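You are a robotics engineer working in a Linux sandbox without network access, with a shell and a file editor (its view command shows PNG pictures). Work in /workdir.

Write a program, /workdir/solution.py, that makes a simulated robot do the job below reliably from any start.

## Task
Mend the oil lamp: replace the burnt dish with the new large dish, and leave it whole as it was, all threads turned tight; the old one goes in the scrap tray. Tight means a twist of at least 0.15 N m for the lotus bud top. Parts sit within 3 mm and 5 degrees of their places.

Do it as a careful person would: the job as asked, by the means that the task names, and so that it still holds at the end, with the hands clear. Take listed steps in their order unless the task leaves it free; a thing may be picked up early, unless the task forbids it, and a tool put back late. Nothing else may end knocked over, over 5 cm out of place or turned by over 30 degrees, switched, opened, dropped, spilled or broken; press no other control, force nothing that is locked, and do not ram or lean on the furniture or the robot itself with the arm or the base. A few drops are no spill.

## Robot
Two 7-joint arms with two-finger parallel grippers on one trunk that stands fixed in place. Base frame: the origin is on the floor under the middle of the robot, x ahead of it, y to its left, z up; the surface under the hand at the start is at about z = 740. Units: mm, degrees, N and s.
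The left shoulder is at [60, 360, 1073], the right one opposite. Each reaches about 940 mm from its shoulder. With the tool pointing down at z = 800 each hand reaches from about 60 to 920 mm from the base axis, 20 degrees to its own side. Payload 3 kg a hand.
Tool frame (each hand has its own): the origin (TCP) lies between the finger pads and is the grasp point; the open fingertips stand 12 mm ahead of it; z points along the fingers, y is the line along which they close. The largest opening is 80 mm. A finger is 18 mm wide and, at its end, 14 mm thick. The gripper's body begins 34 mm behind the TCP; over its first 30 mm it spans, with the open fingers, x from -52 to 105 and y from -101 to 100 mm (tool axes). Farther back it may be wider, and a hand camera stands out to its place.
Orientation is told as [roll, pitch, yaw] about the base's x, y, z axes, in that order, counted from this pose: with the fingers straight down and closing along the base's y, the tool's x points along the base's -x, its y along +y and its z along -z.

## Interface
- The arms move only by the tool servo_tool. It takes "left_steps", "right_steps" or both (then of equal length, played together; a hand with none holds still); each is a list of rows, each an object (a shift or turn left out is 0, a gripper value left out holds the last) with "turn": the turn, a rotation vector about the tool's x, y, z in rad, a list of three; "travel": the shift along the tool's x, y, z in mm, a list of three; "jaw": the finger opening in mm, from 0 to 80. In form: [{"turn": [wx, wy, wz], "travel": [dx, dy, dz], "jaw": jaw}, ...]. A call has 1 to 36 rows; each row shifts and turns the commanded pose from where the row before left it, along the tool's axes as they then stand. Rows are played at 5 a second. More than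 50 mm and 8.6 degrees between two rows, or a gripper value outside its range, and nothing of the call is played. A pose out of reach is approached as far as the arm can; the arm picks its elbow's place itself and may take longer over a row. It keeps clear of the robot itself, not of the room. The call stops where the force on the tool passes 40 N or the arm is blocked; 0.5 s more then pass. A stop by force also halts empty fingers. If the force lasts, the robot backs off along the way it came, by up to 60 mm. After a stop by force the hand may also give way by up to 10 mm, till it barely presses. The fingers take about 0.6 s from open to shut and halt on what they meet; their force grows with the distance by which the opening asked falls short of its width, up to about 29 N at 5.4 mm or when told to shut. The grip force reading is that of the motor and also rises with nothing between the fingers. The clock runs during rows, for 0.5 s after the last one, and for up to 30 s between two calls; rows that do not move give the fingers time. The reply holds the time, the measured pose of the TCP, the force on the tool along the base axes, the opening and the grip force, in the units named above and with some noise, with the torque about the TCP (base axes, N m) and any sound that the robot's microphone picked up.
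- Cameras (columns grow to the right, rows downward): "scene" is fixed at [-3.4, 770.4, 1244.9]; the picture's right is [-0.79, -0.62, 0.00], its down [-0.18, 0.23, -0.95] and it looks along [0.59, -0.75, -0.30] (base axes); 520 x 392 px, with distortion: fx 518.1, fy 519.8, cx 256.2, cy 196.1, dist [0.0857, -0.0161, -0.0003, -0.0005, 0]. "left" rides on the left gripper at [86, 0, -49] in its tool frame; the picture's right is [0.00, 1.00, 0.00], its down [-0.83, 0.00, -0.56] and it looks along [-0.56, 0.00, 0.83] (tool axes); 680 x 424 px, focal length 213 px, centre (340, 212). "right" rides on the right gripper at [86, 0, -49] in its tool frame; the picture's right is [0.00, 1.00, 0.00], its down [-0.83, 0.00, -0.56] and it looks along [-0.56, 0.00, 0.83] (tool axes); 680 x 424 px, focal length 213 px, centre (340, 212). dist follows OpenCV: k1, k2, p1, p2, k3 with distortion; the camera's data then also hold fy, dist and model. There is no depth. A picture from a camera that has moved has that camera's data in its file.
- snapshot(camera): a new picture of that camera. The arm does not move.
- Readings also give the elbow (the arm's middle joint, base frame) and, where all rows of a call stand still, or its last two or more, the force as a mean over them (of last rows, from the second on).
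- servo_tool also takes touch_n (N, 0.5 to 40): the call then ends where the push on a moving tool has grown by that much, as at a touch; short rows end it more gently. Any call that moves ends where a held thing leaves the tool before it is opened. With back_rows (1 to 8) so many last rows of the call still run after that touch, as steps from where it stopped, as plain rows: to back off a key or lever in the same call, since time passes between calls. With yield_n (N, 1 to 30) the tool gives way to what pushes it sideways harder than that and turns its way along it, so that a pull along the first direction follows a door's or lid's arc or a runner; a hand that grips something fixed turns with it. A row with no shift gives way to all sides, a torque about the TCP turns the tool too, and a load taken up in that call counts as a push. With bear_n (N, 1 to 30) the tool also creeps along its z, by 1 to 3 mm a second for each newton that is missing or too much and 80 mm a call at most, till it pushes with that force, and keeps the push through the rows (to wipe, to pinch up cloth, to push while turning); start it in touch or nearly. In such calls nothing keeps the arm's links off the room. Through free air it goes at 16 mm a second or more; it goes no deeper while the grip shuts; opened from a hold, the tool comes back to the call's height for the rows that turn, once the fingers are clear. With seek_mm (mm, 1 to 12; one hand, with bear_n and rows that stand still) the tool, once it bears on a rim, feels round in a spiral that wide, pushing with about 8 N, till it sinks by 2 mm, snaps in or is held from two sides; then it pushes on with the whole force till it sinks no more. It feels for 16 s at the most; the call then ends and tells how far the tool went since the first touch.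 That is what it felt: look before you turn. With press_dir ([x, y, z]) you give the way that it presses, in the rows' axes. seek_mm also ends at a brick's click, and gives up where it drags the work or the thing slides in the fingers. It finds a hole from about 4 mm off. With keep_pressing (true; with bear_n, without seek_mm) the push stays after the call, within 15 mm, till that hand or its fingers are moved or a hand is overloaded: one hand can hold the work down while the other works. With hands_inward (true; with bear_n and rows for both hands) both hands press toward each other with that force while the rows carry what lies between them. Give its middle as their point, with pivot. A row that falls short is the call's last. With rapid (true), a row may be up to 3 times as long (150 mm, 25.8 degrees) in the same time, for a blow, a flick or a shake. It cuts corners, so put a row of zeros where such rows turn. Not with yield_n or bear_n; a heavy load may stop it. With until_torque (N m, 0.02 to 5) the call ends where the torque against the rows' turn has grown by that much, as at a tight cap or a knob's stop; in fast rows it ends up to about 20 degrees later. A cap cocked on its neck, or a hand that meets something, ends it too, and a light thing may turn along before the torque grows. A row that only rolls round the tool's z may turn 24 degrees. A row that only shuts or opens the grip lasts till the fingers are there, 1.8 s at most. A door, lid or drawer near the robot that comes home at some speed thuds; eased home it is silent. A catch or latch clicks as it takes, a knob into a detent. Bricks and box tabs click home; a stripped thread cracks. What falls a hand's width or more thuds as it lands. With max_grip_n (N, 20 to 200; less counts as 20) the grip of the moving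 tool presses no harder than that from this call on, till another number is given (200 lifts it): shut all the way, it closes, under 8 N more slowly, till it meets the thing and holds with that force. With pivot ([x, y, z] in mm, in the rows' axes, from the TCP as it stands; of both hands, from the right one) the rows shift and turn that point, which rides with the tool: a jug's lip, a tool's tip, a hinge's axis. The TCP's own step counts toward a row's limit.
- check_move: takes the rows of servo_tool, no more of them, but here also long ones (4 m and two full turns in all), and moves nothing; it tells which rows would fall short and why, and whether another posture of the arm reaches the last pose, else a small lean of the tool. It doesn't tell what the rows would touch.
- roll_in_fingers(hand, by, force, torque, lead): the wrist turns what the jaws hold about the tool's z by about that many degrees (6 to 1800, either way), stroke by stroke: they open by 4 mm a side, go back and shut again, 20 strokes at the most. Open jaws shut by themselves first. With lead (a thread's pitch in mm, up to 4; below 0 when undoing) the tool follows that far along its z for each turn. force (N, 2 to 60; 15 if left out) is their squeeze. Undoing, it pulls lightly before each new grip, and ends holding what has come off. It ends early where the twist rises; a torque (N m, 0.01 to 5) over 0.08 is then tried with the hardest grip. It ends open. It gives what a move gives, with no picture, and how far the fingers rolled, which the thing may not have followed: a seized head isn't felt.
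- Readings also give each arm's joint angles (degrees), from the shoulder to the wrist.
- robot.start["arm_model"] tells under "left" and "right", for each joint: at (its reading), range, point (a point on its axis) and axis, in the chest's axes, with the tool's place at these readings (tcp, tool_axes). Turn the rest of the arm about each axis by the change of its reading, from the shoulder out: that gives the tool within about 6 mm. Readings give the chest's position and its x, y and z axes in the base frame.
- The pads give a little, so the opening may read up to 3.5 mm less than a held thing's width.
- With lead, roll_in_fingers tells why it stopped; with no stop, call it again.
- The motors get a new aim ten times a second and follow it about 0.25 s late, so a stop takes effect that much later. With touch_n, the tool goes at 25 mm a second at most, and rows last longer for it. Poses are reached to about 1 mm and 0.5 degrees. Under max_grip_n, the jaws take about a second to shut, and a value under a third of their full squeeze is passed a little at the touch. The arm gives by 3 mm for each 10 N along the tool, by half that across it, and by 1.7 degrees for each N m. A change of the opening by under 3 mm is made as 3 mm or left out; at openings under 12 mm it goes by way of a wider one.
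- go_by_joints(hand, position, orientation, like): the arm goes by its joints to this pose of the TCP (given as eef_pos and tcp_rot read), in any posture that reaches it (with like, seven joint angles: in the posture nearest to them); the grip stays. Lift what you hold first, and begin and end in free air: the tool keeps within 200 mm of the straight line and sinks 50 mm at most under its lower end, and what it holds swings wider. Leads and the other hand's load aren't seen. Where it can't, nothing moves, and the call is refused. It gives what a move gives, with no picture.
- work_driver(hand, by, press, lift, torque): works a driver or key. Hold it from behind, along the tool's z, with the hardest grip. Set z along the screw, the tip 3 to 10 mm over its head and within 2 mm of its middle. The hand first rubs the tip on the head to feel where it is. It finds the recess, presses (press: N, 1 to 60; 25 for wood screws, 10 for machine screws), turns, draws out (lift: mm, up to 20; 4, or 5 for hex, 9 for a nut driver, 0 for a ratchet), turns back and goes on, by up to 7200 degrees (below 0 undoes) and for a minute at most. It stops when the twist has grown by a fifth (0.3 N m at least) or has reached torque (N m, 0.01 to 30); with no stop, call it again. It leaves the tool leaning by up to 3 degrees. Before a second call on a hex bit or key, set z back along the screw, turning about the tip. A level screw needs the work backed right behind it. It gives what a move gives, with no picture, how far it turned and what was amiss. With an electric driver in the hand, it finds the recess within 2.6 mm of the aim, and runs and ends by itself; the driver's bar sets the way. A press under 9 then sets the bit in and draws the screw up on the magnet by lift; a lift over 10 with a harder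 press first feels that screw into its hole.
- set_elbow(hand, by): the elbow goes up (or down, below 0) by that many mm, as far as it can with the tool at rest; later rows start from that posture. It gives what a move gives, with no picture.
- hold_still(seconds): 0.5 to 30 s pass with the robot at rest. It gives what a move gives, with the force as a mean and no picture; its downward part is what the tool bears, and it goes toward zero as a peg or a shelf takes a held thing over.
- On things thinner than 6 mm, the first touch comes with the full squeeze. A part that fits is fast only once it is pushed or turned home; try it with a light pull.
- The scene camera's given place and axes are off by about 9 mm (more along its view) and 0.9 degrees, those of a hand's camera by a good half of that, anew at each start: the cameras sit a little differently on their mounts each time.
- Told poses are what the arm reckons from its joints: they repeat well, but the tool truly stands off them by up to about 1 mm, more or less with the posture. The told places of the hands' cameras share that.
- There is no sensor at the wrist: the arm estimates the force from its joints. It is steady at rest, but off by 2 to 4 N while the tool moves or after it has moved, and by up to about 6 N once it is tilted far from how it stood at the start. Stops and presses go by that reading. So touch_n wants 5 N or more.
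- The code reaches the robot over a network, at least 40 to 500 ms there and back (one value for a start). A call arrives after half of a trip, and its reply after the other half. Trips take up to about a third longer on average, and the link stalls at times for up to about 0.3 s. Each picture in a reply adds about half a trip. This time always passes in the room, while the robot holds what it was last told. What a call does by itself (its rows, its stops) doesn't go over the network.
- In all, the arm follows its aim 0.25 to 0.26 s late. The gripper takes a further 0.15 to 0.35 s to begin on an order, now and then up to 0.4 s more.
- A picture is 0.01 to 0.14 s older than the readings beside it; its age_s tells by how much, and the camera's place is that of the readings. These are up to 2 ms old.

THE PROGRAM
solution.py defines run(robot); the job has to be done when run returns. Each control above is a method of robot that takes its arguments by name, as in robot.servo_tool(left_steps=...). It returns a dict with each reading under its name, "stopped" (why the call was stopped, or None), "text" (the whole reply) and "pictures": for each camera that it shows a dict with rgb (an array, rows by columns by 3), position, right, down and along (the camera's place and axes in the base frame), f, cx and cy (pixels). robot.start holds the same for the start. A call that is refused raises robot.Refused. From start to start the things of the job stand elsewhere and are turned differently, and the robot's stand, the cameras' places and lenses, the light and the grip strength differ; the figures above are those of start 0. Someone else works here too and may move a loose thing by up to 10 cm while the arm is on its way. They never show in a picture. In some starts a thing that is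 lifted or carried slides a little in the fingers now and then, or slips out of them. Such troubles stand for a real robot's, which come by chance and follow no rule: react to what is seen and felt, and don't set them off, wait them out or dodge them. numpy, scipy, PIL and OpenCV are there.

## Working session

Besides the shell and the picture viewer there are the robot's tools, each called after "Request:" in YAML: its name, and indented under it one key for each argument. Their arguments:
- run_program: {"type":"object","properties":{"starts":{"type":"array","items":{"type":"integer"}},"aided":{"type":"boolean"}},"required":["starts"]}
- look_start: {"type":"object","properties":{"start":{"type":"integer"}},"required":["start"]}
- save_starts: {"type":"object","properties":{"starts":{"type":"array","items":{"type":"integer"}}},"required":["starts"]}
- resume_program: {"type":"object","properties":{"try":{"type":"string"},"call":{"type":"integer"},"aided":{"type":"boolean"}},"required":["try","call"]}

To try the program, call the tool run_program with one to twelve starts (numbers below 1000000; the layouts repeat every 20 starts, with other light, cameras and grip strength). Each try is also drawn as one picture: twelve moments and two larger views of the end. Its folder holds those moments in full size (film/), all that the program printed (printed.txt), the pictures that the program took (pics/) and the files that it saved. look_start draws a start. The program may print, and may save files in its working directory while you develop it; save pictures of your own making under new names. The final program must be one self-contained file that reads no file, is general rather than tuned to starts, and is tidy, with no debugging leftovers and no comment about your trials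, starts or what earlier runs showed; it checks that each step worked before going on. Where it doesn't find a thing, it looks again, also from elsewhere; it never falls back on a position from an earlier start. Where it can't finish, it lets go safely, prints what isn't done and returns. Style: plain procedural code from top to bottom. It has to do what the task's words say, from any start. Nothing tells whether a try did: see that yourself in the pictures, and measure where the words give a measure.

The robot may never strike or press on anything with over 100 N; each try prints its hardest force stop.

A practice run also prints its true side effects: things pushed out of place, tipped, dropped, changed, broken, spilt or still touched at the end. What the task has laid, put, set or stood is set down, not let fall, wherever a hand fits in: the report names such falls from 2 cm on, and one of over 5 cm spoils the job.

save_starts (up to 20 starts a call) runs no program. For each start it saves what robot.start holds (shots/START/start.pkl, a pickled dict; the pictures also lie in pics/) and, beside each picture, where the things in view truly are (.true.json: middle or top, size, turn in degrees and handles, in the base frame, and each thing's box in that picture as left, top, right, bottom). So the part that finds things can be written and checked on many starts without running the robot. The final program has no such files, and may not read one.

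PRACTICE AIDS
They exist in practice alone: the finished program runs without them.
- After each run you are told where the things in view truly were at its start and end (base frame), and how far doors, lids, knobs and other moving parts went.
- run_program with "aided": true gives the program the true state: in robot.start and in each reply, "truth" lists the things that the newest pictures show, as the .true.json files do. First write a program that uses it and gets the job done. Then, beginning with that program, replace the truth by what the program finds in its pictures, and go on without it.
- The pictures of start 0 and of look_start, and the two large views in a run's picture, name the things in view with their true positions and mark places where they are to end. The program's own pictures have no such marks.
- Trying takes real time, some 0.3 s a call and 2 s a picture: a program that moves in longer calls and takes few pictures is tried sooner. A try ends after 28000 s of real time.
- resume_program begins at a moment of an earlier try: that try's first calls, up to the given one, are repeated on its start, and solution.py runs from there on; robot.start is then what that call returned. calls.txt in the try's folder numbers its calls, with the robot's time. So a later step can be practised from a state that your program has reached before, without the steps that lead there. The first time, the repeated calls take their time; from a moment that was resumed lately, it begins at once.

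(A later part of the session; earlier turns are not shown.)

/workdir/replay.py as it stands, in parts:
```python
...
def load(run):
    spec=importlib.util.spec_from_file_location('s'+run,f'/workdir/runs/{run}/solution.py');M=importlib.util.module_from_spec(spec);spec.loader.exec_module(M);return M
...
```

Request:
run_program:
  starts: [2010,2011,2012,2013,2014,2015,2016,2017,2018,2019]

```text
start 2010: the program ran to its end; ended at 643 s after 320 calls; force stops 0; side effects: none; picture: runs/038_start2010/film.png
truly, at the start (base frame, mm): oil lamp foot middle [653.0, 255.0, 830.0], turned 96.0 degrees; lamp stem middle [653.0, 255.0, 793.0], turned 96.0 degrees; large dish middle [689.0, 18.0, 754.0], turned 94.0 degrees; lamp spool middle [653.0, 255.0, 850.0], turned 96.0 degrees; small dish middle [657.0, 255.0, 877.0], turned 96.0 degrees; red enamel bead middle [653.0, 255.0, 900.0], turned 96.0 degrees; lotus bud top middle [653.0, 255.0, 929.0], turned 96.0 degrees; burnt dish middle [659.0, 255.0, 823.0], turned 96.0 degrees; scrap top [476.0, -23.0, 744.0], turned -55.0 degrees; scrap tray middle [476.0, -23.0, 755.0], turned -55.0 degrees
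truly, at the end (base frame, mm): oil lamp foot middle [653.0, 255.0, 830.0], turned 95.0 degrees; lamp stem middle [654.0, 255.0, 793.0], turned 95.0 degrees; large dish middle [659.0, 255.0, 823.0], turned 95.0 degrees; lamp spool middle [654.0, 255.0, 850.0], turned 103.0 degrees; small dish middle [658.0, 255.0, 877.0], turned 95.0 degrees; red enamel bead middle [654.0, 254.0, 900.0], turned 86.0 degrees; lotus bud top middle [653.0, 255.0, 929.0], turned -138.0 degrees; burnt dish middle [485.0, -24.0, 758.0], turned 67.0 degrees; scrap top [476.0, -23.0, 744.0], turned -55.0 degrees; scrap tray middle [476.0, -23.0, 755.0], turned -55.0 degrees; oil lamp leaflet middle [899.0, 172.0, 873.0], turned -84.0 degrees
truly, parts that move: red gift box right inner wall turns from 90 (shut) to 0 (open) degrees: 0 at the start, 0 to 0 on the way, 0 at the end; red gift box right wall top turns from 90 (shut) to 0 (open) degrees: 0 at the start, 0 to 0 on the way, 0 at the end; red gift box right lid wing turns from 90 (shut) to 0 (open) degrees: 0 at the start, 0 to 0 on the way, 0 at the end; red gift box right back ear turns from 90 (shut) to 0 (open) degrees: 0 at the start, 0 to 0 on the way, 0 at the end; red gift box right outer wall turns from 90 (shut) to 0 (open) degrees: -0 at the start, -0 to -0 on the way, -0 at the end; red gift box right front ear turns from 90 (shut) to 0 (open) degrees: -0 at the start, -0 to -0 on the way, -0 at the end; red gift box tuck flap turns from 90 (shut) to 0 (open) degrees: -0 at the start, -0 to -0 on the way, -0 at the end; red gift box lid turns from 90 (shut) to 0 (open) degrees: -0 at the start, -0 to -0 on the way, -0 at the end
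The top is tight; it bore a twist of 0.23 N m

start 2011: the program ran to its end; ended at 503 s after 311 calls; force stops 0; side effects: none; picture: runs/038_start2011/film.png
truly, at the start (base frame, mm): oil lamp foot middle [486.0, 89.0, 830.0], turned 159.0 degrees; lamp stem middle [486.0, 89.0, 793.0], turned 159.0 degrees; large dish middle [665.0, -75.0, 754.0], turned 102.0 degrees; lamp spool middle [486.0, 89.0, 850.0], turned 159.0 degrees; small dish middle [487.0, 93.0, 877.0], turned 159.0 degrees; red enamel bead middle [486.0, 89.0, 900.0], turned 159.0 degrees; lotus bud top middle [486.0, 89.0, 929.0], turned 159.0 degrees; burnt dish middle [488.0, 95.0, 823.0], turned 159.0 degrees; scrap top [503.0, -168.0, 744.0], turned 98.0 degrees; red gift box right inner wall middle [503.0, 409.0, 741.0], turned to 0.0 degrees (shut 90.0, open 0.0); red gift box right wall top middle [503.0, 440.0, 741.0], turned to 0.0 degrees (shut 90.0, open 0.0); red gift box right outer wall middle [503.0, 473.0, 741.0], turned to -0.0 degrees (shut 90.0, open 0.0); red gift box right back ear middle [585.0, 482.0, 741.0], turned to 0.0 degrees (shut 90.0, open 0.0); scrap tray middle [503.0, -168.0, 755.0], turned 98.0 degrees; red gift box right front ear middle [422.0, 482.0, 741.0], turned to -0.0 degrees (shut 90.0, open 0.0)
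truly, at the end (base frame, mm): oil lamp foot middle [487.0, 90.0, 830.0], turned 157.0 degrees; lamp stem middle [487.0, 90.0, 793.0], turned 157.0 degrees; large dish middle [493.0, 89.0, 823.0], turned 85.0 degrees; lamp spool middle [487.0, 91.0, 850.0], turned 165.0 degrees; small dish middle [489.0, 94.0, 877.0], turned 157.0 degrees; red enamel bead middle [487.0, 91.0, 900.0], turned 158.0 degrees; lotus bud top middle [487.0, 90.0, 929.0], turned -73.0 degrees; burnt dish middle [509.0, -163.0, 758.0], turned 146.0 degrees; scrap top [503.0, -168.0, 744.0], turned 98.0 degrees; scrap tray middle [503.0, -168.0, 755.0], turned 98.0 degrees; oil lamp leaflet middle [906.0, 9.0, 873.0], turned -84.0 degrees
truly, parts that move: red gift box right inner wall turns from 90 (shut) to 0 (open) degrees: 0 at the start, 0 to 0 on the way, 0 at the end; red gift box right wall top turns from 90 (shut) to 0 (open) degrees: 0 at the start, 0 to 0 on the way, 0 at the end; red gift box right outer wall turns from 90 (shut) to 0 (open) degrees: -0 at the start, -0 to -0 on the way, -0 at the end; red gift box right back ear turns from 90 (shut) to 0 (open) degrees: 0 at the start, 0 to 0 on the way, 0 at the end; red gift box right front ear turns from 90 (shut) to 0 (open) degrees: -0 at the start, -0 to -0 on the way, -0 at the end; red gift box right lid wing turns from 90 (shut) to 0 (open) degrees: 0 at the start, 0 to 0 on the way, 0 at the end; red gift box front wall turns from 90 (shut) to 0 (open) degrees: 0 at the start, 0 to 0 on the way, 0 at the end; red gift box back wall turns from 90 (shut) to 0 (open) degrees: -0 at the start, -0 to -0 on the way, -0 at the end
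The top is tight; it bore a twist of 0.27 N m

start 2012: the program ran to its end; ended at 550 s after 297 calls; force stops 0; side effects: none; picture: runs/038_start2012/film.png
truly, at the start (base frame, mm): oil lamp foot middle [592.0, -35.0, 830.0], turned 83.0 degrees; lamp stem middle [592.0, -35.0, 793.0], turned 83.0 degrees; large dish middle [594.0, -152.0, 754.0], turned 92.0 degrees; lamp spool middle [592.0, -35.0, 850.0], turned 83.0 degrees; small dish middle [596.0, -35.0, 877.0], turned 83.0 degrees; red enamel bead middle [592.0, -35.0, 900.0], turned 83.0 degrees; lotus bud top middle [592.0, -35.0, 929.0], turned 83.0 degrees; burnt dish middle [598.0, -35.0, 823.0], turned 83.0 degrees; scrap top [371.0, -200.0, 744.0], turned -90.0 degrees; oil lamp leaflet middle [796.0, -13.0, 873.0], turned -97.0 degrees
truly, at the end (base frame, mm): oil lamp foot middle [593.0, -35.0, 830.0], turned 80.0 degrees; lamp stem middle [593.0, -35.0, 793.0], turned 80.0 degrees; large dish middle [588.0, -37.0, 823.0], turned -63.0 degrees; lamp spool middle [593.0, -35.0, 850.0], turned 89.0 degrees; small dish middle [597.0, -35.0, 877.0], turned 82.0 degrees; red enamel bead middle [593.0, -35.0, 900.0], turned 88.0 degrees; lotus bud top middle [593.0, -35.0, 929.0], turned -160.0 degrees; burnt dish middle [381.0, -203.0, 758.0], turned 66.0 degrees; scrap top [371.0, -200.0, 744.0], turned -90.0 degrees; scrap tray middle [371.0, -200.0, 755.0], turned -90.0 degrees; oil lamp leaflet middle [796.0, -13.0, 873.0], turned -97.0 degrees
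truly, parts that move: red gift box right back ear turns from 90 (shut) to 0 (open) degrees: 0 at the start, 0 to 0 on the way, 0 at the end; red gift box right inner wall turns from 90 (shut) to 0 (open) degrees: 0 at the start, 0 to 0 on the way, 0 at the end; red gift box right lid wing turns from 90 (shut) to 0 (open) degrees: 0 at the start, 0 to 0 on the way, 0 at the end; red gift box right wall top turns from 90 (shut) to 0 (open) degrees: 0 at the start, 0 to 0 on the way, 0 at the end; red gift box right outer wall turns from 90 (shut) to 0 (open) degrees: -0 at the start, -0 to -0 on the way, -0 at the end; red gift box back wall turns from 90 (shut) to 0 (open) degrees: -0 at the start, -0 to -0 on the way, -0 at the end; red gift box right front ear turns from 90 (shut) to 0 (open) degrees: -0 at the start, -0 to -0 on the way, -0 at the end; red gift box lid turns from 90 (shut) to 0 (open) degrees: -0 at the start, -0 to -0 on the way, -0 at the end
The top is tight; it bore a twist of 0.34 N m

start 2013: the program ran to its end; ended at 546 s after 311 calls; force stops 0; side effects: none; picture: runs/038_start2013/film.png
truly, at the start (base frame, mm): oil lamp foot middle [384.0, 219.0, 830.0], turned 116.0 degrees; lamp stem middle [384.0, 219.0, 793.0], turned 116.0 degrees; large dish middle [553.0, 15.0, 754.0], turned 102.0 degrees; lamp spool middle [384.0, 219.0, 850.0], turned 116.0 degrees; small dish middle [388.0, 221.0, 877.0], turned 116.0 degrees; red enamel bead middle [384.0, 219.0, 900.0], turned 116.0 degrees; lotus bud top middle [384.0, 219.0, 929.0], turned 116.0 degrees; burnt dish middle [389.0, 221.0, 823.0], turned 116.0 degrees; scrap top [371.0, 0.0, 744.0], turned -90.0 degrees; red gift box right inner wall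 middle [404.0, 558.0, 741.0], turned to 0.0 degrees (shut 90.0, open 0.0); red gift box right wall top middle [404.0, 590.0, 741.0], turned to 0.0 degrees (shut 90.0, open 0.0); scrap tray middle [371.0, 0.0, 755.0], turned -90.0 degrees; red gift box right outer wall middle [404.0, 622.0, 741.0], turned to -0.0 degrees (shut 90.0, open 0.0); oil lamp leaflet middle [793.0, 126.0, 873.0], turned -95.0 degrees; red gift box right front ear middle [322.0, 631.0, 741.0], turned to -0.0 degrees (shut 90.0, open 0.0); red gift box right back ear middle [485.0, 631.0, 741.0], turned to 0.0 degrees (shut 90.0, open 0.0)
truly, at the end (base frame, mm): oil lamp foot middle [385.0, 219.0, 830.0], turned 115.0 degrees; lamp stem middle [386.0, 218.0, 793.0], turned 115.0 degrees; large dish middle [391.0, 221.0, 823.0], turned 115.0 degrees; lamp spool middle [386.0, 218.0, 850.0], turned 123.0 degrees; small dish middle [390.0, 220.0, 877.0], turned 115.0 degrees; red enamel bead middle [386.0, 218.0, 900.0], turned 115.0 degrees; lotus bud top middle [385.0, 219.0, 929.0], turned -119.0 degrees; burnt dish middle [378.0, 0.0, 758.0], turned 122.0 degrees; scrap top [371.0, 0.0, 744.0], turned -90.0 degrees; scrap tray middle [371.0, 0.0, 755.0], turned -90.0 degrees; oil lamp leaflet middle [793.0, 126.0, 873.0], turned -95.0 degrees
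truly, parts that move: red gift box right inner wall turns from 90 (shut) to 0 (open) degrees: 0 at the start, 0 to 0 on the way, 0 at the end; red gift box right wall top turns from 90 (shut) to 0 (open) degrees: 0 at the start, 0 to 0 on the way, 0 at the end; red gift box right outer wall turns from 90 (shut) to 0 (open) degrees: -0 at the start, -0 to -0 on the way, -0 at the end; red gift box right front ear turns from 90 (shut) to 0 (open) degrees: -0 at the start, -0 to -0 on the way, -0 at the end; red gift box right back ear turns from 90 (shut) to 0 (open) degrees: 0 at the start, 0 to 0 on the way, 0 at the end; red gift box right lid wing turns from 90 (shut) to 0 (open) degrees: 0 at the start, 0 to 0 on the way, 0 at the end; red gift box back wall turns from 90 (shut) to 0 (open) degrees: -0 at the start, -0 to -0 on the way, -0 at the end; red gift box lid turns from 90 (shut) to 0 (open) degrees: -0 at the start, -0 to -0 on the way, -0 at the end
The top is tight; it bore a twist of 0.26 N m

start 2014: the program ran to its end; ended at 513 s after 307 calls; force stops 0; side effects: none; picture: runs/038_start2014/film.png
truly, at the start (base frame, mm): oil lamp foot middle [536.0, 123.0, 830.0], turned 89.0 degrees; lamp stem middle [536.0, 123.0, 793.0], turned 89.0 degrees; large dish middle [630.0, -58.0, 754.0], turned 109.0 degrees; lamp spool middle [536.0, 123.0, 850.0], turned 89.0 degrees; small dish middle [540.0, 123.0, 877.0], turned 89.0 degrees; red enamel bead middle [536.0, 123.0, 900.0], turned 89.0 degrees; lotus bud top middle [536.0, 123.0, 929.0], turned 89.0 degrees; burnt dish middle [542.0, 123.0, 823.0], turned 89.0 degrees; scrap top [421.0, -50.0, 744.0], turned -90.0 degrees; scrap tray middle [421.0, -50.0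, 755.0], turned -90.0 degrees
truly, at the end (base frame, mm): oil lamp foot middle [537.0, 123.0, 830.0], turned 88.0 degrees; lamp stem middle [537.0, 124.0, 793.0], turned 88.0 degrees; large dish middle [532.0, 120.0, 823.0], turned -56.0 degrees; lamp spool middle [537.0, 124.0, 850.0], turned 88.0 degrees; small dish middle [541.0, 123.0, 877.0], turned 88.0 degrees; red enamel bead middle [537.0, 123.0, 900.0], turned 88.0 degrees; lotus bud top middle [537.0, 123.0, 929.0], turned -146.0 degrees; burnt dish middle [423.0, -54.0, 758.0], turned 50.0 degrees; scrap top [421.0, -50.0, 744.0], turned -90.0 degrees; scrap tray middle [421.0, -50.0, 755.0], turned -90.0 degrees; oil lamp leaflet middle [847.0, 93.0, 873.0], turned -89.0 degrees
truly, parts that move: red gift box right inner wall turns from 90 (shut) to 0 (open) degrees: 0 at the start, 0 to 0 on the way, 0 at the end; red gift box right wall top turns from 90 (shut) to 0 (open) degrees: 0 at the start, 0 to 0 on the way, 0 at the end; red gift box right outer wall turns from 90 (shut) to 0 (open) degrees: -0 at the start, -0 to -0 on the way, -0 at the end; red gift box right back ear turns from 90 (shut) to 0 (open) degrees: 0 at the start, 0 to 0 on the way, 0 at the end; red gift box right front ear turns from 90 (shut) to 0 (open) degrees: -0 at the start, -0 to -0 on the way, -0 at the end; red gift box right lid wing turns from 90 (shut) to 0 (open) degrees: 0 at the start, 0 to 0 on the way, 0 at the end; red gift box back wall turns from 90 (shut) to 0 (open) degrees: -0 at the start, -0 to -0 on the way, -0 at the end
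The top is tight; it bore a twist of 0.23 N m

start 2015: the program ran to its end; ended at 505 s after 300 calls; force stops 0; side effects: none; picture: runs/038_start2015/film.png
truly, at the start (base frame, mm): oil lamp foot middle [380.0, 130.0, 830.0], turned 100.0 degrees; lamp stem middle [381.0, 130.0, 793.0], turned 100.0 degrees; large dish middle [500.0, -182.0, 754.0], turned 92.0 degrees; lamp spool middle [381.0, 130.0, 850.0], turned 100.0 degrees; small dish middle [384.0, 131.0, 877.0], turned 100.0 degrees; red enamel bead middle [381.0, 130.0, 900.0], turned 100.0 degrees; lotus bud top middle [380.0, 130.0, 929.0], turned 100.0 degrees; burnt dish middle [386.0, 131.0, 823.0], turned 100.0 degrees; scrap top [564.0, 13.0, 744.0], turned 167.0 degrees; oil lamp leaflet middle [805.0, 5.0, 873.0], turned -88.0 degrees; scrap tray middle [564.0, 13.0, 755.0], turned 167.0 degrees; red gift box right lid wing middle [568.0, 492.0, 741.0], turned to 0.0 degrees (shut 90.0, open 0.0); red gift box right back ear middle [485.0, 482.0, 741.0], turned to 0.0 degrees (shut 90.0, open 0.0); red gift box right inner wall middle [403.0, 409.0, 741.0], turned to 0.0 degrees (shut 90.0, open 0.0); red gift box right wall top middle [403.0, 440.0, 741.0], turned to 0.0 degrees (shut 90.0, open 0.0); red gift box right outer wall middle [403.0, 473.0, 741.0], turned to -0.0 degrees (shut 90.0, open 0.0)
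truly, at the end (base frame, mm): oil lamp foot middle [380.0, 129.0, 830.0], turned 100.0 degrees; lamp stem middle [381.0, 129.0, 793.0], turned 99.0 degrees; large dish middle [386.0, 129.0, 823.0], turned 98.0 degrees; lamp spool middle [381.0, 129.0, 850.0], turned 107.0 degrees; small dish middle [384.0, 129.0, 877.0], turned 99.0 degrees; red enamel bead middle [381.0, 129.0, 900.0], turned 99.0 degrees; lotus bud top middle [380.0, 129.0, 929.0], turned -130.0 degrees; burnt dish middle [570.0, 17.0, 758.0], turned 106.0 degrees; scrap top [564.0, 13.0, 744.0], turned 167.0 degrees; oil lamp leaflet middle [805.0, 5.0, 873.0], turned -88.0 degrees; scrap tray middle [564.0, 13.0, 755.0], turned 167.0 degrees
truly, parts that move: red gift box right lid wing turns from 90 (shut) to 0 (open) degrees: 0 at the start, 0 to 0 on the way, 0 at the end; red gift box right back ear turns from 90 (shut) to 0 (open) degrees: 0 at the start, 0 to 0 on the way, 0 at the end; red gift box right inner wall turns from 90 (shut) to 0 (open) degrees: 0 at the start, 0 to 0 on the way, 0 at the end; red gift box right wall top turns from 90 (shut) to 0 (open) degrees: 0 at the start, 0 to 0 on the way, 0 at the end; red gift box right outer wall turns from 90 (shut) to 0 (open) degrees: -0 at the start, -0 to -0 on the way, -0 at the end; red gift box right front ear turns from 90 (shut) to 0 (open) degrees: -0 at the start, -0 to -0 on the way, -0 at the end; red gift box back wall turns from 90 (shut) to 0 (open) degrees: -0 at the start, -0 to -0 on the way, -0 at the end
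The top is tight; it bore a twist of 0.24 N m

start 2016: the program ran to its end; ended at 532 s after 292 calls; force stops 0; side effects: none; picture: runs/038_start2016/film.png
truly, at the start (base frame, mm): oil lamp foot middle [406.0, 47.0, 830.0], turned 146.0 degrees; large dish middle [598.0, -195.0, 754.0], turned 99.0 degrees; lamp spool middle [406.0, 47.0, 850.0], turned 146.0 degrees; small dish middle [408.0, 51.0, 877.0], turned 146.0 degrees; red enamel bead middle [406.0, 47.0, 900.0], turned 146.0 degrees; lotus bud top middle [406.0, 47.0, 929.0], turned 146.0 degrees; burnt dish middle [409.0, 52.0, 823.0], turned 146.0 degrees; scrap top [610.0, -5.0, 744.0], turned -145.0 degrees
truly, at the end (base frame, mm): oil lamp foot middle [407.0, 49.0, 830.0], turned 146.0 degrees; lamp stem middle [407.0, 49.0, 793.0], turned 146.0 degrees; large dish middle [401.0, 47.0, 823.0], turned -71.0 degrees; lamp spool middle [407.0, 48.0, 850.0], turned 138.0 degrees; small dish middle [409.0, 52.0, 877.0], turned 145.0 degrees; red enamel bead middle [407.0, 49.0, 900.0], turned 145.0 degrees; lotus bud top middle [407.0, 49.0, 929.0], turned -89.0 degrees; burnt dish middle [612.0, 2.0, 758.0], turned 162.0 degrees; scrap top [610.0, -5.0, 744.0], turned -145.0 degrees; scrap tray middle [610.0, -5.0, 755.0], turned -145.0 degrees; oil lamp leaflet middle [853.0, -76.0, 873.0], turned -87.0 degrees
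truly, parts that move: red gift box right inner wall turns from 90 (shut) to 0 (open) degrees: 0 at the start, 0 to 0 on the way, 0 at the end; red gift box right wall top turns from 90 (shut) to 0 (open) degrees: 0 at the start, 0 to 0 on the way, 0 at the end; red gift box right back ear turns from 90 (shut) to 0 (open) degrees: 0 at the start, 0 to 0 on the way, 0 at the end; red gift box right outer wall turns from 90 (shut) to 0 (open) degrees: -0 at the start, -0 to -0 on the way, -0 at the end; red gift box right lid wing turns from 90 (shut) to 0 (open) degrees: 0 at the start, 0 to 0 on the way, 0 at the end; red gift box right front ear turns from 90 (shut) to 0 (open) degrees: -0 at the start, -0 to -0 on the way, -0 at the end; red gift box back wall turns from 90 (shut) to 0 (open) degrees: -0 at the start, -0 to -0 on the way, -0 at the end; red gift box lid turns from 90 (shut) to 0 (open) degrees: -0 at the start, -0 to -0 on the way, -0 at the end
The top is tight; it bore a twist of 0.29 N m

start 2017: the program ran to its end; ended at 519 s after 304 calls; force stops 0; side effects: none; picture: runs/038_start2017/film.png
truly, at the start (base frame, mm): oil lamp foot middle [525.0, 231.0, 830.0], turned 139.0 degrees; lamp stem middle [525.0, 231.0, 793.0], turned 139.0 degrees; large dish middle [702.0, -26.0, 754.0], turned 93.0 degrees; lamp spool middle [525.0, 231.0, 850.0], turned 139.0 degrees; small dish middle [528.0, 234.0, 877.0], turned 139.0 degrees; red enamel bead middle [525.0, 231.0, 900.0], turned 139.0 degrees; lotus bud top middle [525.0, 231.0, 929.0], turned 139.0 degrees; burnt dish middle [529.0, 235.0, 823.0], turned 139.0 degrees; scrap top [504.0, -33.0, 744.0], turned -97.0 degrees; scrap tray middle [504.0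, -33.0, 755.0], turned -97.0 degrees; red gift box right inner wall middle [504.0, 508.0, 741.0], turned to 0.0 degrees (shut 90.0, open 0.0); red gift box right wall top middle [504.0, 540.0, 741.0], turned to 0.0 degrees (shut 90.0, open 0.0)
truly, at the end (base frame, mm): oil lamp foot middle [525.0, 231.0, 830.0], turned 138.0 degrees; lamp stem middle [525.0, 231.0, 793.0], turned 138.0 degrees; large dish middle [530.0, 229.0, 823.0], turned 65.0 degrees; lamp spool middle [525.0, 231.0, 850.0], turned 137.0 degrees; small dish middle [527.0, 234.0, 877.0], turned 137.0 degrees; red enamel bead middle [525.0, 232.0, 900.0], turned 137.0 degrees; lotus bud top middle [525.0, 231.0, 929.0], turned -92.0 degrees; burnt dish middle [509.0, -31.0, 758.0], turned 122.0 degrees; scrap top [504.0, -33.0, 744.0], turned -97.0 degrees; scrap tray middle [504.0, -33.0, 755.0], turned -97.0 degrees; oil lamp leaflet middle [900.0, 82.0, 873.0], turned -85.0 degrees
truly, parts that move: red gift box right inner wall turns from 90 (shut) to 0 (open) degrees: 0 at the start, 0 to 0 on the way, 0 at the end; red gift box right wall top turns from 90 (shut) to 0 (open) degrees: 0 at the start, 0 to 0 on the way, 0 at the end; red gift box right outer wall turns from 90 (shut) to 0 (open) degrees: -0 at the start, -0 to -0 on the way, -0 at the end; red gift box right back ear turns from 90 (shut) to 0 (open) degrees: 0 at the start, 0 to 0 on the way, 0 at the end; red gift box right front ear turns from 90 (shut) to 0 (open) degrees: -0 at the start, -0 to -0 on the way, -0 at the end; red gift box right lid wing turns from 90 (shut) to 0 (open) degrees: 0 at the start, 0 to 0 on the way, 0 at the end; red gift box back wall turns from 90 (shut) to 0 (open) degrees: -0 at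 the start, -0 to -0 on the way, -0 at the end
The top is tight; it bore a twist of 0.25 N m

start 2018: the program ran to its end; ended at 520 s after 311 calls; force stops 0; side effects: none; picture: runs/038_start2018/film.png
truly, at the start (base frame, mm): oil lamp foot middle [525.0, 82.0, 830.0], turned 89.0 degrees; lamp stem middle [525.0, 82.0, 793.0], turned 89.0 degrees; large dish middle [668.0, -234.0, 754.0], turned 99.0 degrees; lamp spool middle [525.0, 82.0, 850.0], turned 89.0 degrees; small dish middle [529.0, 82.0, 877.0], turned 89.0 degrees; red enamel bead middle [525.0, 82.0, 900.0], turned 89.0 degrees; lotus bud top middle [525.0, 82.0, 929.0], turned 89.0 degrees; burnt dish middle [531.0, 82.0, 823.0], turned 89.0 degrees; scrap top [471.0, -200.0, 744.0], turned -90.0 degrees; scrap tray middle [471.0, -200.0, 755.0], turned -90.0 degrees
truly, at the end (base frame, mm): oil lamp foot middle [526.0, 81.0, 830.0], turned 88.0 degrees; lamp stem middle [526.0, 81.0, 793.0], turned 88.0 degrees; large dish middle [532.0, 81.0, 823.0], turned 88.0 degrees; lamp spool middle [526.0, 81.0, 850.0], turned 96.0 degrees; small dish middle [530.0, 82.0, 877.0], turned 88.0 degrees; red enamel bead middle [527.0, 82.0, 900.0], turned 97.0 degrees; lotus bud top middle [526.0, 81.0, 929.0], turned -145.0 degrees; burnt dish middle [480.0, -203.0, 758.0], turned 74.0 degrees; scrap top [471.0, -200.0, 744.0], turned -90.0 degrees; scrap tray middle [471.0, -200.0, 755.0], turned -90.0 degrees; oil lamp leaflet middle [892.0, -6.0, 873.0], turned -79.0 degrees
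truly, parts that move: red gift box right inner wall turns from 90 (shut) to 0 (open) degrees: 0 at the start, 0 to 0 on the way, 0 at the end; red gift box right wall top turns from 90 (shut) to 0 (open) degrees: 0 at the start, 0 to 0 on the way, 0 at the end; red gift box right outer wall turns from 90 (shut) to 0 (open) degrees: -0 at the start, -0 to -0 on the way, -0 at the end; red gift box right back ear turns from 90 (shut) to 0 (open) degrees: 0 at the start, 0 to 0 on the way, 0 at the end; red gift box right front ear turns from 90 (shut) to 0 (open) degrees: -0 at the start, -0 to -0 on the way, -0 at the end; red gift box right lid wing turns from 90 (shut) to 0 (open) degrees: 0 at the start, 0 to 0 on the way, 0 at the end; red gift box lid turns from 90 (shut) to 0 (open) degrees: -0 at the start, -0 to -0 on the way, -0 at the end; red gift box front wall turns from 90 (shut) to 0 (open) degrees: 0 at the start, 0 to 0 on the way, 0 at the end
Mishap: stopped in row 5 (left hand): the held thing left the tool; the commanded pose is now the measured one
The top is tight; it bore a twist of 0.26 N m

start 2019: the program ran to its end; ended at 592 s after 313 calls; force stops 0; side effects: none; picture: runs/038_start2019/film.png
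truly, at the start (base frame, mm): oil lamp foot middle [486.0, 262.0, 830.0], turned 123.0 degrees; large dish middle [616.0, 44.0, 754.0], turned 95.0 degrees; lamp spool middle [486.0, 262.0, 850.0], turned 123.0 degrees; small dish middle [490.0, 264.0, 877.0], turned 123.0 degrees; red enamel bead middle [486.0, 262.0, 900.0], turned 123.0 degrees; lotus bud top middle [486.0, 262.0, 929.0], turned 123.0 degrees; burnt dish middle [491.0, 265.0, 823.0], turned 123.0 degrees; scrap top [421.0, -50.0, 744.0], turned -90.0 degrees; scrap tray middle [421.0, -50.0, 755.0], turned -90.0 degrees; red gift box right inner wall middle [454.0, 508.0, 741.0], turned to 0.0 degrees (shut 90.0, open 0.0); red gift box right wall top middle [454.0, 540.0, 741.0], turned to 0.0 degrees (shut 90.0, open 0.0); red gift box right outer wall middle [454.0, 572.0, 741.0], turned to -0.0 degrees (shut 90.0, open 0.0)
truly, at the end (base frame, mm): oil lamp foot middle [487.0, 263.0, 830.0], turned 122.0 degrees; lamp stem middle [487.0, 263.0, 793.0], turned 122.0 degrees; large dish middle [492.0, 266.0, 823.0], turned 123.0 degrees; small dish middle [491.0, 265.0, 877.0], turned 123.0 degrees; red enamel bead middle [488.0, 263.0, 900.0], turned 130.0 degrees; burnt dish middle [426.0, -50.0, 758.0], turned 91.0 degrees; scrap top [421.0, -50.0, 744.0], turned -90.0 degrees; scrap tray middle [421.0, -50.0, 755.0], turned -90.0 degrees; oil lamp leaflet middle [844.0, 158.0, 873.0], turned -84.0 degrees
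truly, parts that move: red gift box right inner wall turns from 90 (shut) to 0 (open) degrees: 0 at the start, 0 to 0 on the way, 0 at the end; red gift box right wall top turns from 90 (shut) to 0 (open) degrees: 0 at the start, 0 to 0 on the way, 0 at the end; red gift box right outer wall turns from 90 (shut) to 0 (open) degrees: -0 at the start, -0 to -0 on the way, -0 at the end; red gift box right back ear turns from 90 (shut) to 0 (open) degrees: 0 at the start, 0 to 0 on the way, 0 at the end; red gift box right front ear turns from 90 (shut) to 0 (open) degrees: -0 at the start, -0 to -0 on the way, -0 at the end; red gift box right lid wing turns from 90 (shut) to 0 (open) degrees: 0 at the start, 0 to 0 on the way, 0 at the end; red gift box back wall turns from 90 (shut) to 0 (open) degrees: -0 at the start, -0 to -0 on the way, -0 at the end; red gift box lid turns from 90 (shut) to 0 (open) degrees: -0 at the start, -0 to -0 on the way, -0 at the end
The top is tight; it bore a twist of 0.19 N m
```

```bash
cd /workdir && cat endv.py && python endv.py 038
```

```text
import sys,glob,json,re,numpy as np
from PIL import Image,ImageDraw
dirs=sorted(glob.glob(f'runs/{sys.argv[1]}_start*'))
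W=Image.new('RGB',(5*300,((len(dirs)+4)//5)*400))
for k,d in enumerate(dirs):
    ps=sorted(glob.glob(d+'/pics/*_left.png'),key=lambda p:int(re.search(r'(\d+)_left',p)[1]))
    a=Image.open(ps[-2]).crop((265,95,415,245)).resize((300,300),Image.LANCZOS);b=Image.open(ps[-1]).crop((220,130,460,250)).resize((200,100))
    ImageDraw.Draw(a).text((3,3),d.split('start')[1],fill='white')
    W.paste(a,(k%5*300,k//5*400));W.paste(b,(k%5*300+50,k//5*400+300))
W.save('view/end.png')
```

View /workdir/view/end.png

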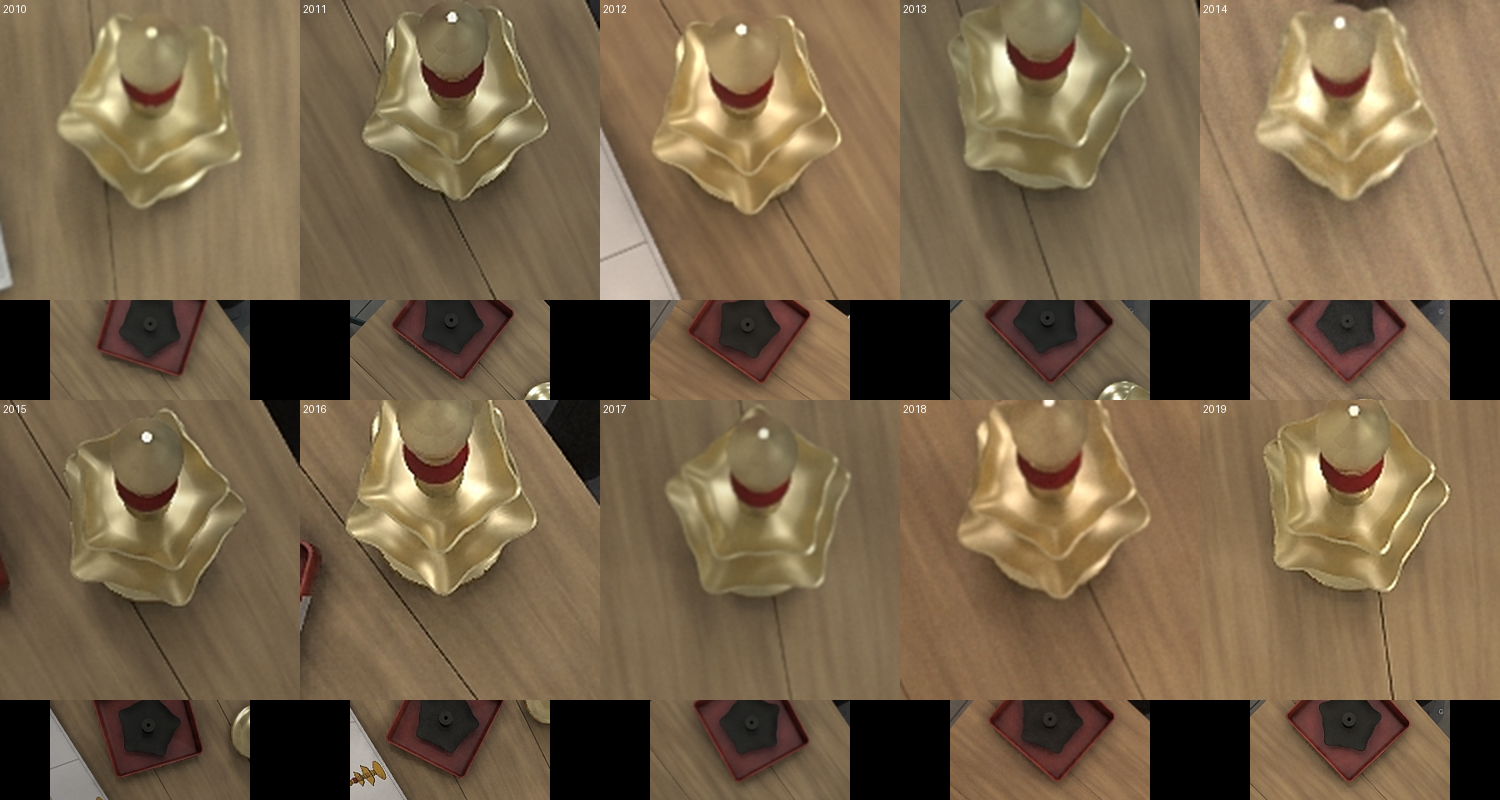

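View /workdir/runs/038_start2019/film.png

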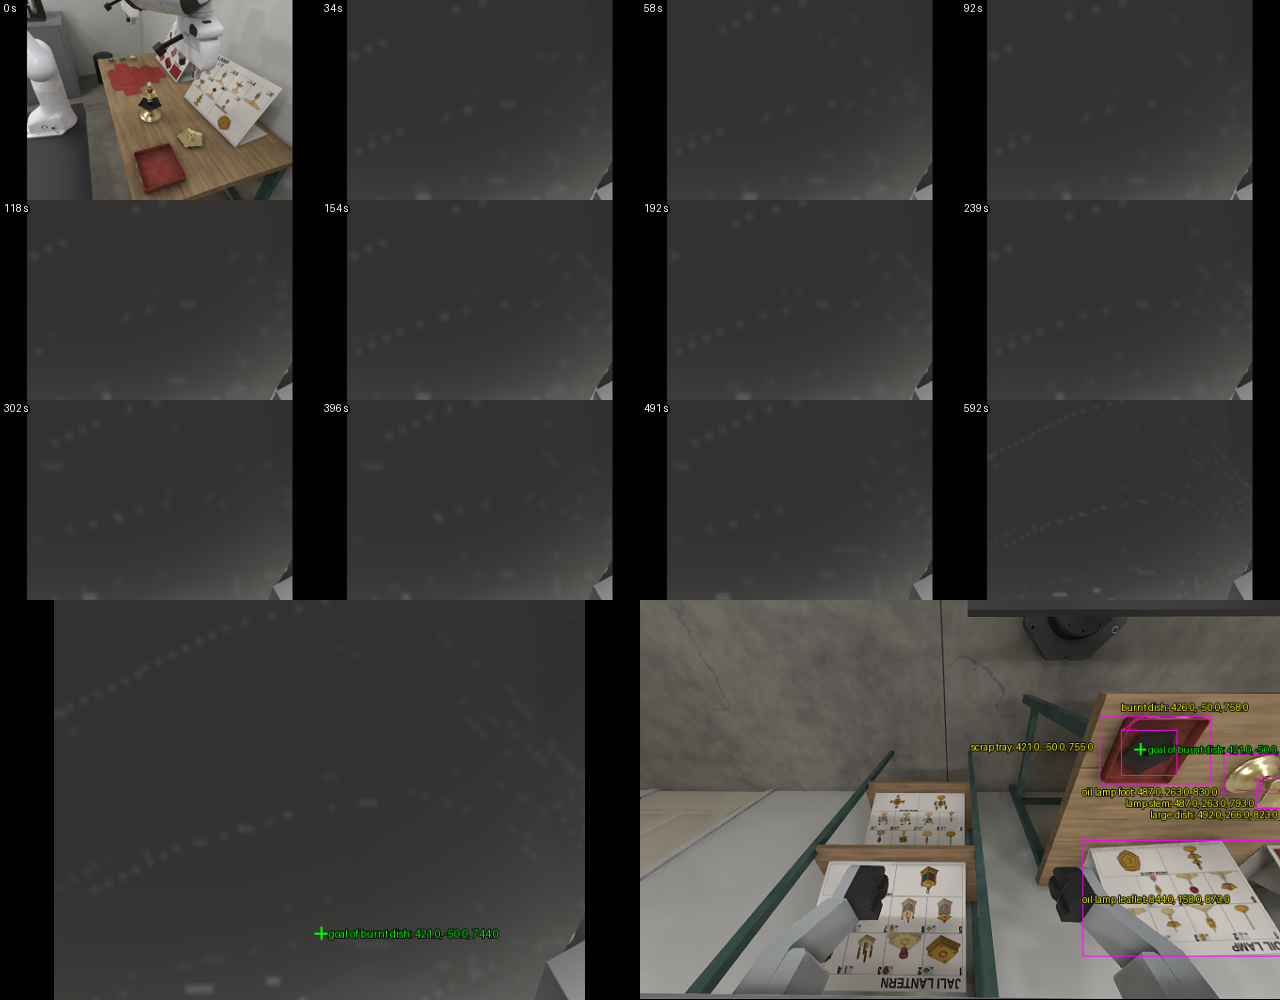

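```bash
cd /workdir && ls runs/038_start2019 runs/038_start2019/pics | head -30; cat runs/038_start2019/pics/000_scene.json 2>/dev/null; head -8 runs/038_start2019/calls.txt | cut -c1-400; grep -n "right" solution.py | head -20
```

```text
runs/038_start2019:
calls.txt
film
film.png
pics
printed.txt
solution.py

runs/038_start2019/pics:
000_left.json
000_left.png
000_right.json
000_right.png
000_scene.json
000_scene.png
004_left.json
004_left.png
006_left.json
006_left.png
009_left.json
009_left.png
011_left.json
011_left.png
014_left.json
014_left.png
018_left.json
018_left.png
022_left.json
022_left.png
025_left.json
{"position": [248.6, -499.7, 1419.7], "right": [0.9413, -0.3376, 0.0], "down": [-0.199, -0.5547, -0.8079], "along": [0.2728, 0.7605, -0.5893], "f": 387.2, "cx": 256.2, "cy": 196.1, "fy": 388.5, "dist": [0.0857, -0.0161, -0.0003, -0.0005, 0], "model": "radial", "age_s": 0.025}1 3.9 s servo_tool
2 5.7 s servo_tool
3 6.2 s snapshot
4 9.0 s servo_tool
5 9.3 s snapshot
6 11.8 s servo_tool
7 12.2 s snapshot
8 15.1 s servo_tool
102:    return np.array(picture["position"], float), np.column_stack([picture["right"], picture["down"], picture["along"]])
126:    brightest = np.max([picture["rgb"].mean(axis=2) for picture in pictures], axis=0).astype(np.float32)
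129:        window = cv2.resize(brightest[255:365, left:left + 120], None, fx=4, fy=4, interpolation=cv2.INTER_CUBIC)
530:    """Sets the jaws, steps to the place and rolls the upright hand to this bearing. Returns its clockwise turn."""
545:    """Up, across and down. The leaning hand comes upright on the way to get past the shoulder's side."""
713:    """Parks the right hand, calibrates the camera, maps the table and finds the things of the job."""
714:    start, pictures = measured("right"), [ARM["now"]["pictures"]["left"]]
718:    ARM["now"] = ARM["robot"].servo_tool(right_steps=rows_through(start, poses))
1047:    upright = name == "bead" or abs(lean - GRIPS[name][2]) < 7
1048:    return upright and -3 < height - GRIPS[name][0] < 9 and not ARM["askew"]
1079:def sits_right(name):
1092:    """Puts the held part on the rod; one that is not held right for that is laid down to be taken anew."""
1103:    if name != "spool" and not sits_right(name):
```

```bash
cd /workdir && python - <<'E'
import pickle,glob,numpy as np
np.set_printoptions(precision=0,suppress=True,linewidth=200)
for d in sorted(glob.glob('shots/*'),key=lambda s:int(s.split('/')[1])):
    s=pickle.load(open(d+'/start.pkl','rb'))
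    print(d,np.array(s['pictures']['scene']['position']),np.array(s['right_eef_pos']),np.array(s['right_elbow']),np.array(s['left_eef_pos']))
E
```

```text
shots/0 [  -3.  770. 1245.] [ 551. -131. 1136.] [ 118. -331. 1393.] [ 489.  440. 1125.]
shots/1 [ 150. -542. 1392.] [ 660. -130. 1140.] [ 213. -305. 1356.] [ 590.  316. 1170.]
shots/2 [   -3. -1475.  1286.] [ 631. -234. 1160.] [ 162. -339. 1383.] [ 459.  238. 1102.]
shots/3 [ 488.  920. 1196.] [ 676. -140. 1144.] [ 224. -306. 1350.] [ 463.  390. 1195.]
shots/4 [ 281.  910. 1219.] [ 651. -173. 1163.] [ 194. -321. 1369.] [ 505.  400. 1112.]
shots/5 [ -81. -929. 1146.] [ 650.  -73. 1125.] [ 221. -288. 1348.] [ 536.  439. 1115.]
shots/6 [ 130. 1010. 1539.] [ 528. -241. 1164.] [  61. -349. 1399.] [ 578.  290. 1122.]
shots/7 [  31. -895. 1622.] [ 563. -108. 1188.] [ 133. -323. 1389.] [ 445.  258. 1129.]
shots/8 [ 257.  935. 1224.] [ 484.  -29. 1193.] [ 104. -323. 1395.] [ 473.  433. 1171.]
shots/9 [ 233. -628. 1448.] [ 505. -157. 1123.] [  70. -347. 1399.] [ 511.  392. 1103.]
shots/10 [  15. 1087. 1390.] [ 542. -103. 1097.] [ 125. -324. 1391.] [ 436.  397. 1160.]
shots/11 [ 295.  715. 1231.] [ 629. -210. 1183.] [ 165. -334. 1381.] [ 553.  221. 1178.]
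shots/12 [ 107. -671. 1487.] [ 567. -270. 1130.] [  98. -350. 1397.] [ 584.  113. 1089.]
shots/13 [-114. -250. 1427.] [ 571.  -38. 1190.] [ 167. -297. 1375.] [ 514.  466. 1153.]
shots/14 [ 224. -561. 1503.] [ 634. -183. 1193.] [ 176. -327. 1376.] [ 452.  267. 1114.]
shots/15 [ 237. -616. 1459.] [ 630. -217. 1114.] [ 169. -335. 1380.] [ 474.  304. 1181.]
shots/16 [ 101.  728. 1279.] [ 514. -201. 1168.] [  57. -348. 1399.] [ 532.  268. 1126.]
shots/17 [ 159. -762. 1663.] [ 518.  -84. 1151.] [ 110. -336. 1395.] [ 381.  350. 1092.]
shots/18 [ 139. -710. 1276.] [ 540. -271. 1174.] [  67. -353. 1399.] [ 598.  227. 1152.]
shots/19 [ 238.  912. 1175.] [ 519.  -61. 1145.] [ 117. -321. 1392.] [ 440.  433. 1127.]
```

```bash
cd /workdir && sed -n 708,760p solution.py; python - <<'E'
import pickle,glob,numpy as np,json
np.set_printoptions(precision=0,suppress=True,linewidth=200)
for f in sorted(glob.glob('runs/03[357]_start*/log.pkl')):
    L=pickle.load(open(f,'rb'))
    cam=np.array(json.load(open(f.replace('log.pkl','pics/000_scene.json')))['position'])
    r=L[2][2]
    e,t=np.array(r['right_elbow']),np.array(r['right_eef_pos'])
    print(f[5:18],cam,e,t,round(np.linalg.norm(cam-e)))
E
```

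```text
    turned = abs(before[1][:, 2] @ THINGS[name][1][:, 2]) < 0.9
    return np.linalg.norm(middle_of(name, THINGS[name]) - middle_of(name, before)) < slack and not turned


def survey():
    """Parks the right hand, calibrates the camera, maps the table and finds the things of the job."""
    start, pictures = measured("right"), [ARM["now"]["pictures"]["left"]]
    (place, axes), (camera, camera_axes) = measured(), told_camera(pictures[0])
    EYE["mount"] = axes.T @ (camera - place), axes.T @ camera_axes
    poses = [(start[0] + t * ((330, -500, 1180) - start[0]), start[1]) for t in np.linspace(0, 1, 17)[1:]]
    ARM["now"] = ARM["robot"].servo_tool(right_steps=rows_through(start, poses))
    for y, azimuth, lean in ((330, 180, 0), (300, 225, 20), (300, 270, 40), (-40, 270, 40), (100, 300, 40)):
        travel((np.array([520.0, y, 1130]), tilted(azimuth, lean)), jaw=None if gap() > 75 else 80)
        pictures.append(ARM["robot"].snapshot(camera="left")["pictures"]["left"])
    calibrate(pictures)
    views = [make_view(picture, 80) for picture in pictures]
    map_table(views)
    ON_ROD.update({name: lift for name, lift in SEATS.items() if name != "large dish"})
    for name in ("lamp", "tray", "large dish"):
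        if not locate(name, views):
            look_around(name)


def refine_camera():
    """Rolls the hand round the top: the lamp seems to circle by what is left of the camera's error.

    It also notes how the lobes of the dishes stand, so that they are put back that way.
    """
    places, frames = [], []
    for side in (252, 132, 12):
        roll_to(side)
        if not has_stayed("lamp", look(), 5):
            raise Mishap("the lamp has moved")
        places.append(THINGS["lamp"][0])
        frames.append(measured()[1])
    middle = np.mean(places, axis=0)
    error = np.mean([axes.T @ (place - middle) for place, axes in zip(places, frames)], axis=0)
    EYE.update(shift=EYE["shift"] - EYE["mount"][1].T @ error, refined=True)
    MAP["lobes"] = THINGS["lamp"][1]
    THINGS["lamp"] = middle, MAP["lobes"]


def bowl_spots():
    dishes = [dish for dish in DISHES if dish in ON_ROD or dish in THINGS]
    return [pose_of(dish)[0] + PLATE * UP + radius * spin(angle)[:, 0]
            for dish in dishes for radius in range(26, int(RADIUS[dish]) - 15, 14) for angle in range(0, 360, 30)]


def misses_at(name, place):
    return sum(part == name and np.linalg.norm(spot - place) < 20 for part, spot in ARM["missed"])


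def find_fallen(name):
033_start146/ [  48. -629. 1400.] [-127. -358. 1341.] [ 330. -499. 1180.] 328
033_start147/ [ -235. -1283.  1282.] [-131. -373. 1338.] [ 330. -499. 1180.] 918
033_start149/ [ 232. -740. 1209.] [-135. -390. 1334.] [ 330. -500. 1180.] 522
033_start156/ [ 273.  778. 1257.] [-125. -358. 1342.] [ 331. -500. 1180.] 1206
033_start157/ [  31.  730. 1223.] [-135. -392. 1333.] [ 329. -500. 1180.] 1139
033_start158/ [ 277. -769. 1291.] [-129. -365. 1339.] [ 330. -499. 1180.] 575
033_start159/ [ 244. -550. 1367.] [-140. -436. 1320.] [ 331. -500. 1180.] 403
033_start160/ [ 219. 1042. 1605.] [-133. -387. 1335.] [ 330. -500. 1180.] 1496
035_start1001 [ 291. -677. 1296.] [-126. -356. 1342.] [ 330. -500. 1180.] 528
035_start1010 [ 178. 1024. 1619.] [-136. -405. 1330.] [ 330. -499. 1181.] 1491
035_start1011 [  -42. -1501.  2292.] [-129. -369. 1339.] [ 330. -500. 1180.] 1482
035_start1012 [ -70. -660. 1305.] [-127. -359. 1341.] [ 329. -500. 1180.] 308
035_start1013 [-204.  897. 1622.] [-140. -437. 1320.] [ 331. -500. 1180.] 1369
035_start1014 [ 265. -667. 1259.] [-136. -398. 1332.] [ 330. -500. 1180.] 489
035_start1015 [ 154. -598. 1438.] [-135. -397. 1333.] [ 331. -501. 1179.] 367
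035_start1016 [ 352. -712. 1462.] [-129. -364. 1339.] [ 329. -500. 1180.] 607
035_start1017 [  53.  841. 1217.] [-140. -430. 1321.] [ 329. -500. 1180.] 1290
035_start1018 [  388. -1204.  1140.] [-127. -361. 1341.] [ 330. -500. 1180.] 1008
035_start1019 [ 359. -623. 1247.] [-142. -456. 1311.] [ 328. -500. 1180.] 532
037_start1011 [  -42. -1501.  2292.] [-129. -369. 1339.] [ 330. -500. 1179.] 1482
037_start1015 [ 154. -598. 1438.] [-135. -397. 1333.] [ 331. -501. 1179.] 367
037_start1017 [  53.  841. 1217.] [-140. -430. 1321.] [ 329. -500. 1180.] 1290
037_start157/ [  31.  730. 1223.] [-135. -392. 1333.] [ 329. -500. 1180.] 1139
```

```bash
cd /workdir && cat runs/038_start2018/printed.txt; ls runs/038_start2018/pics/*_left.png | wc -l; sed -n 1,400p runs/038_start2018/calls.txt | grep -n -i -E "stop|left the" | head; cmp solution.py final_038.py && echo same
```

```text
Mishap: stopped in row 5 (left hand): the held thing left the tool; the commanded pose is now the measured one
The top is tight; it bore a twist of 0.26 N m
76
same
```

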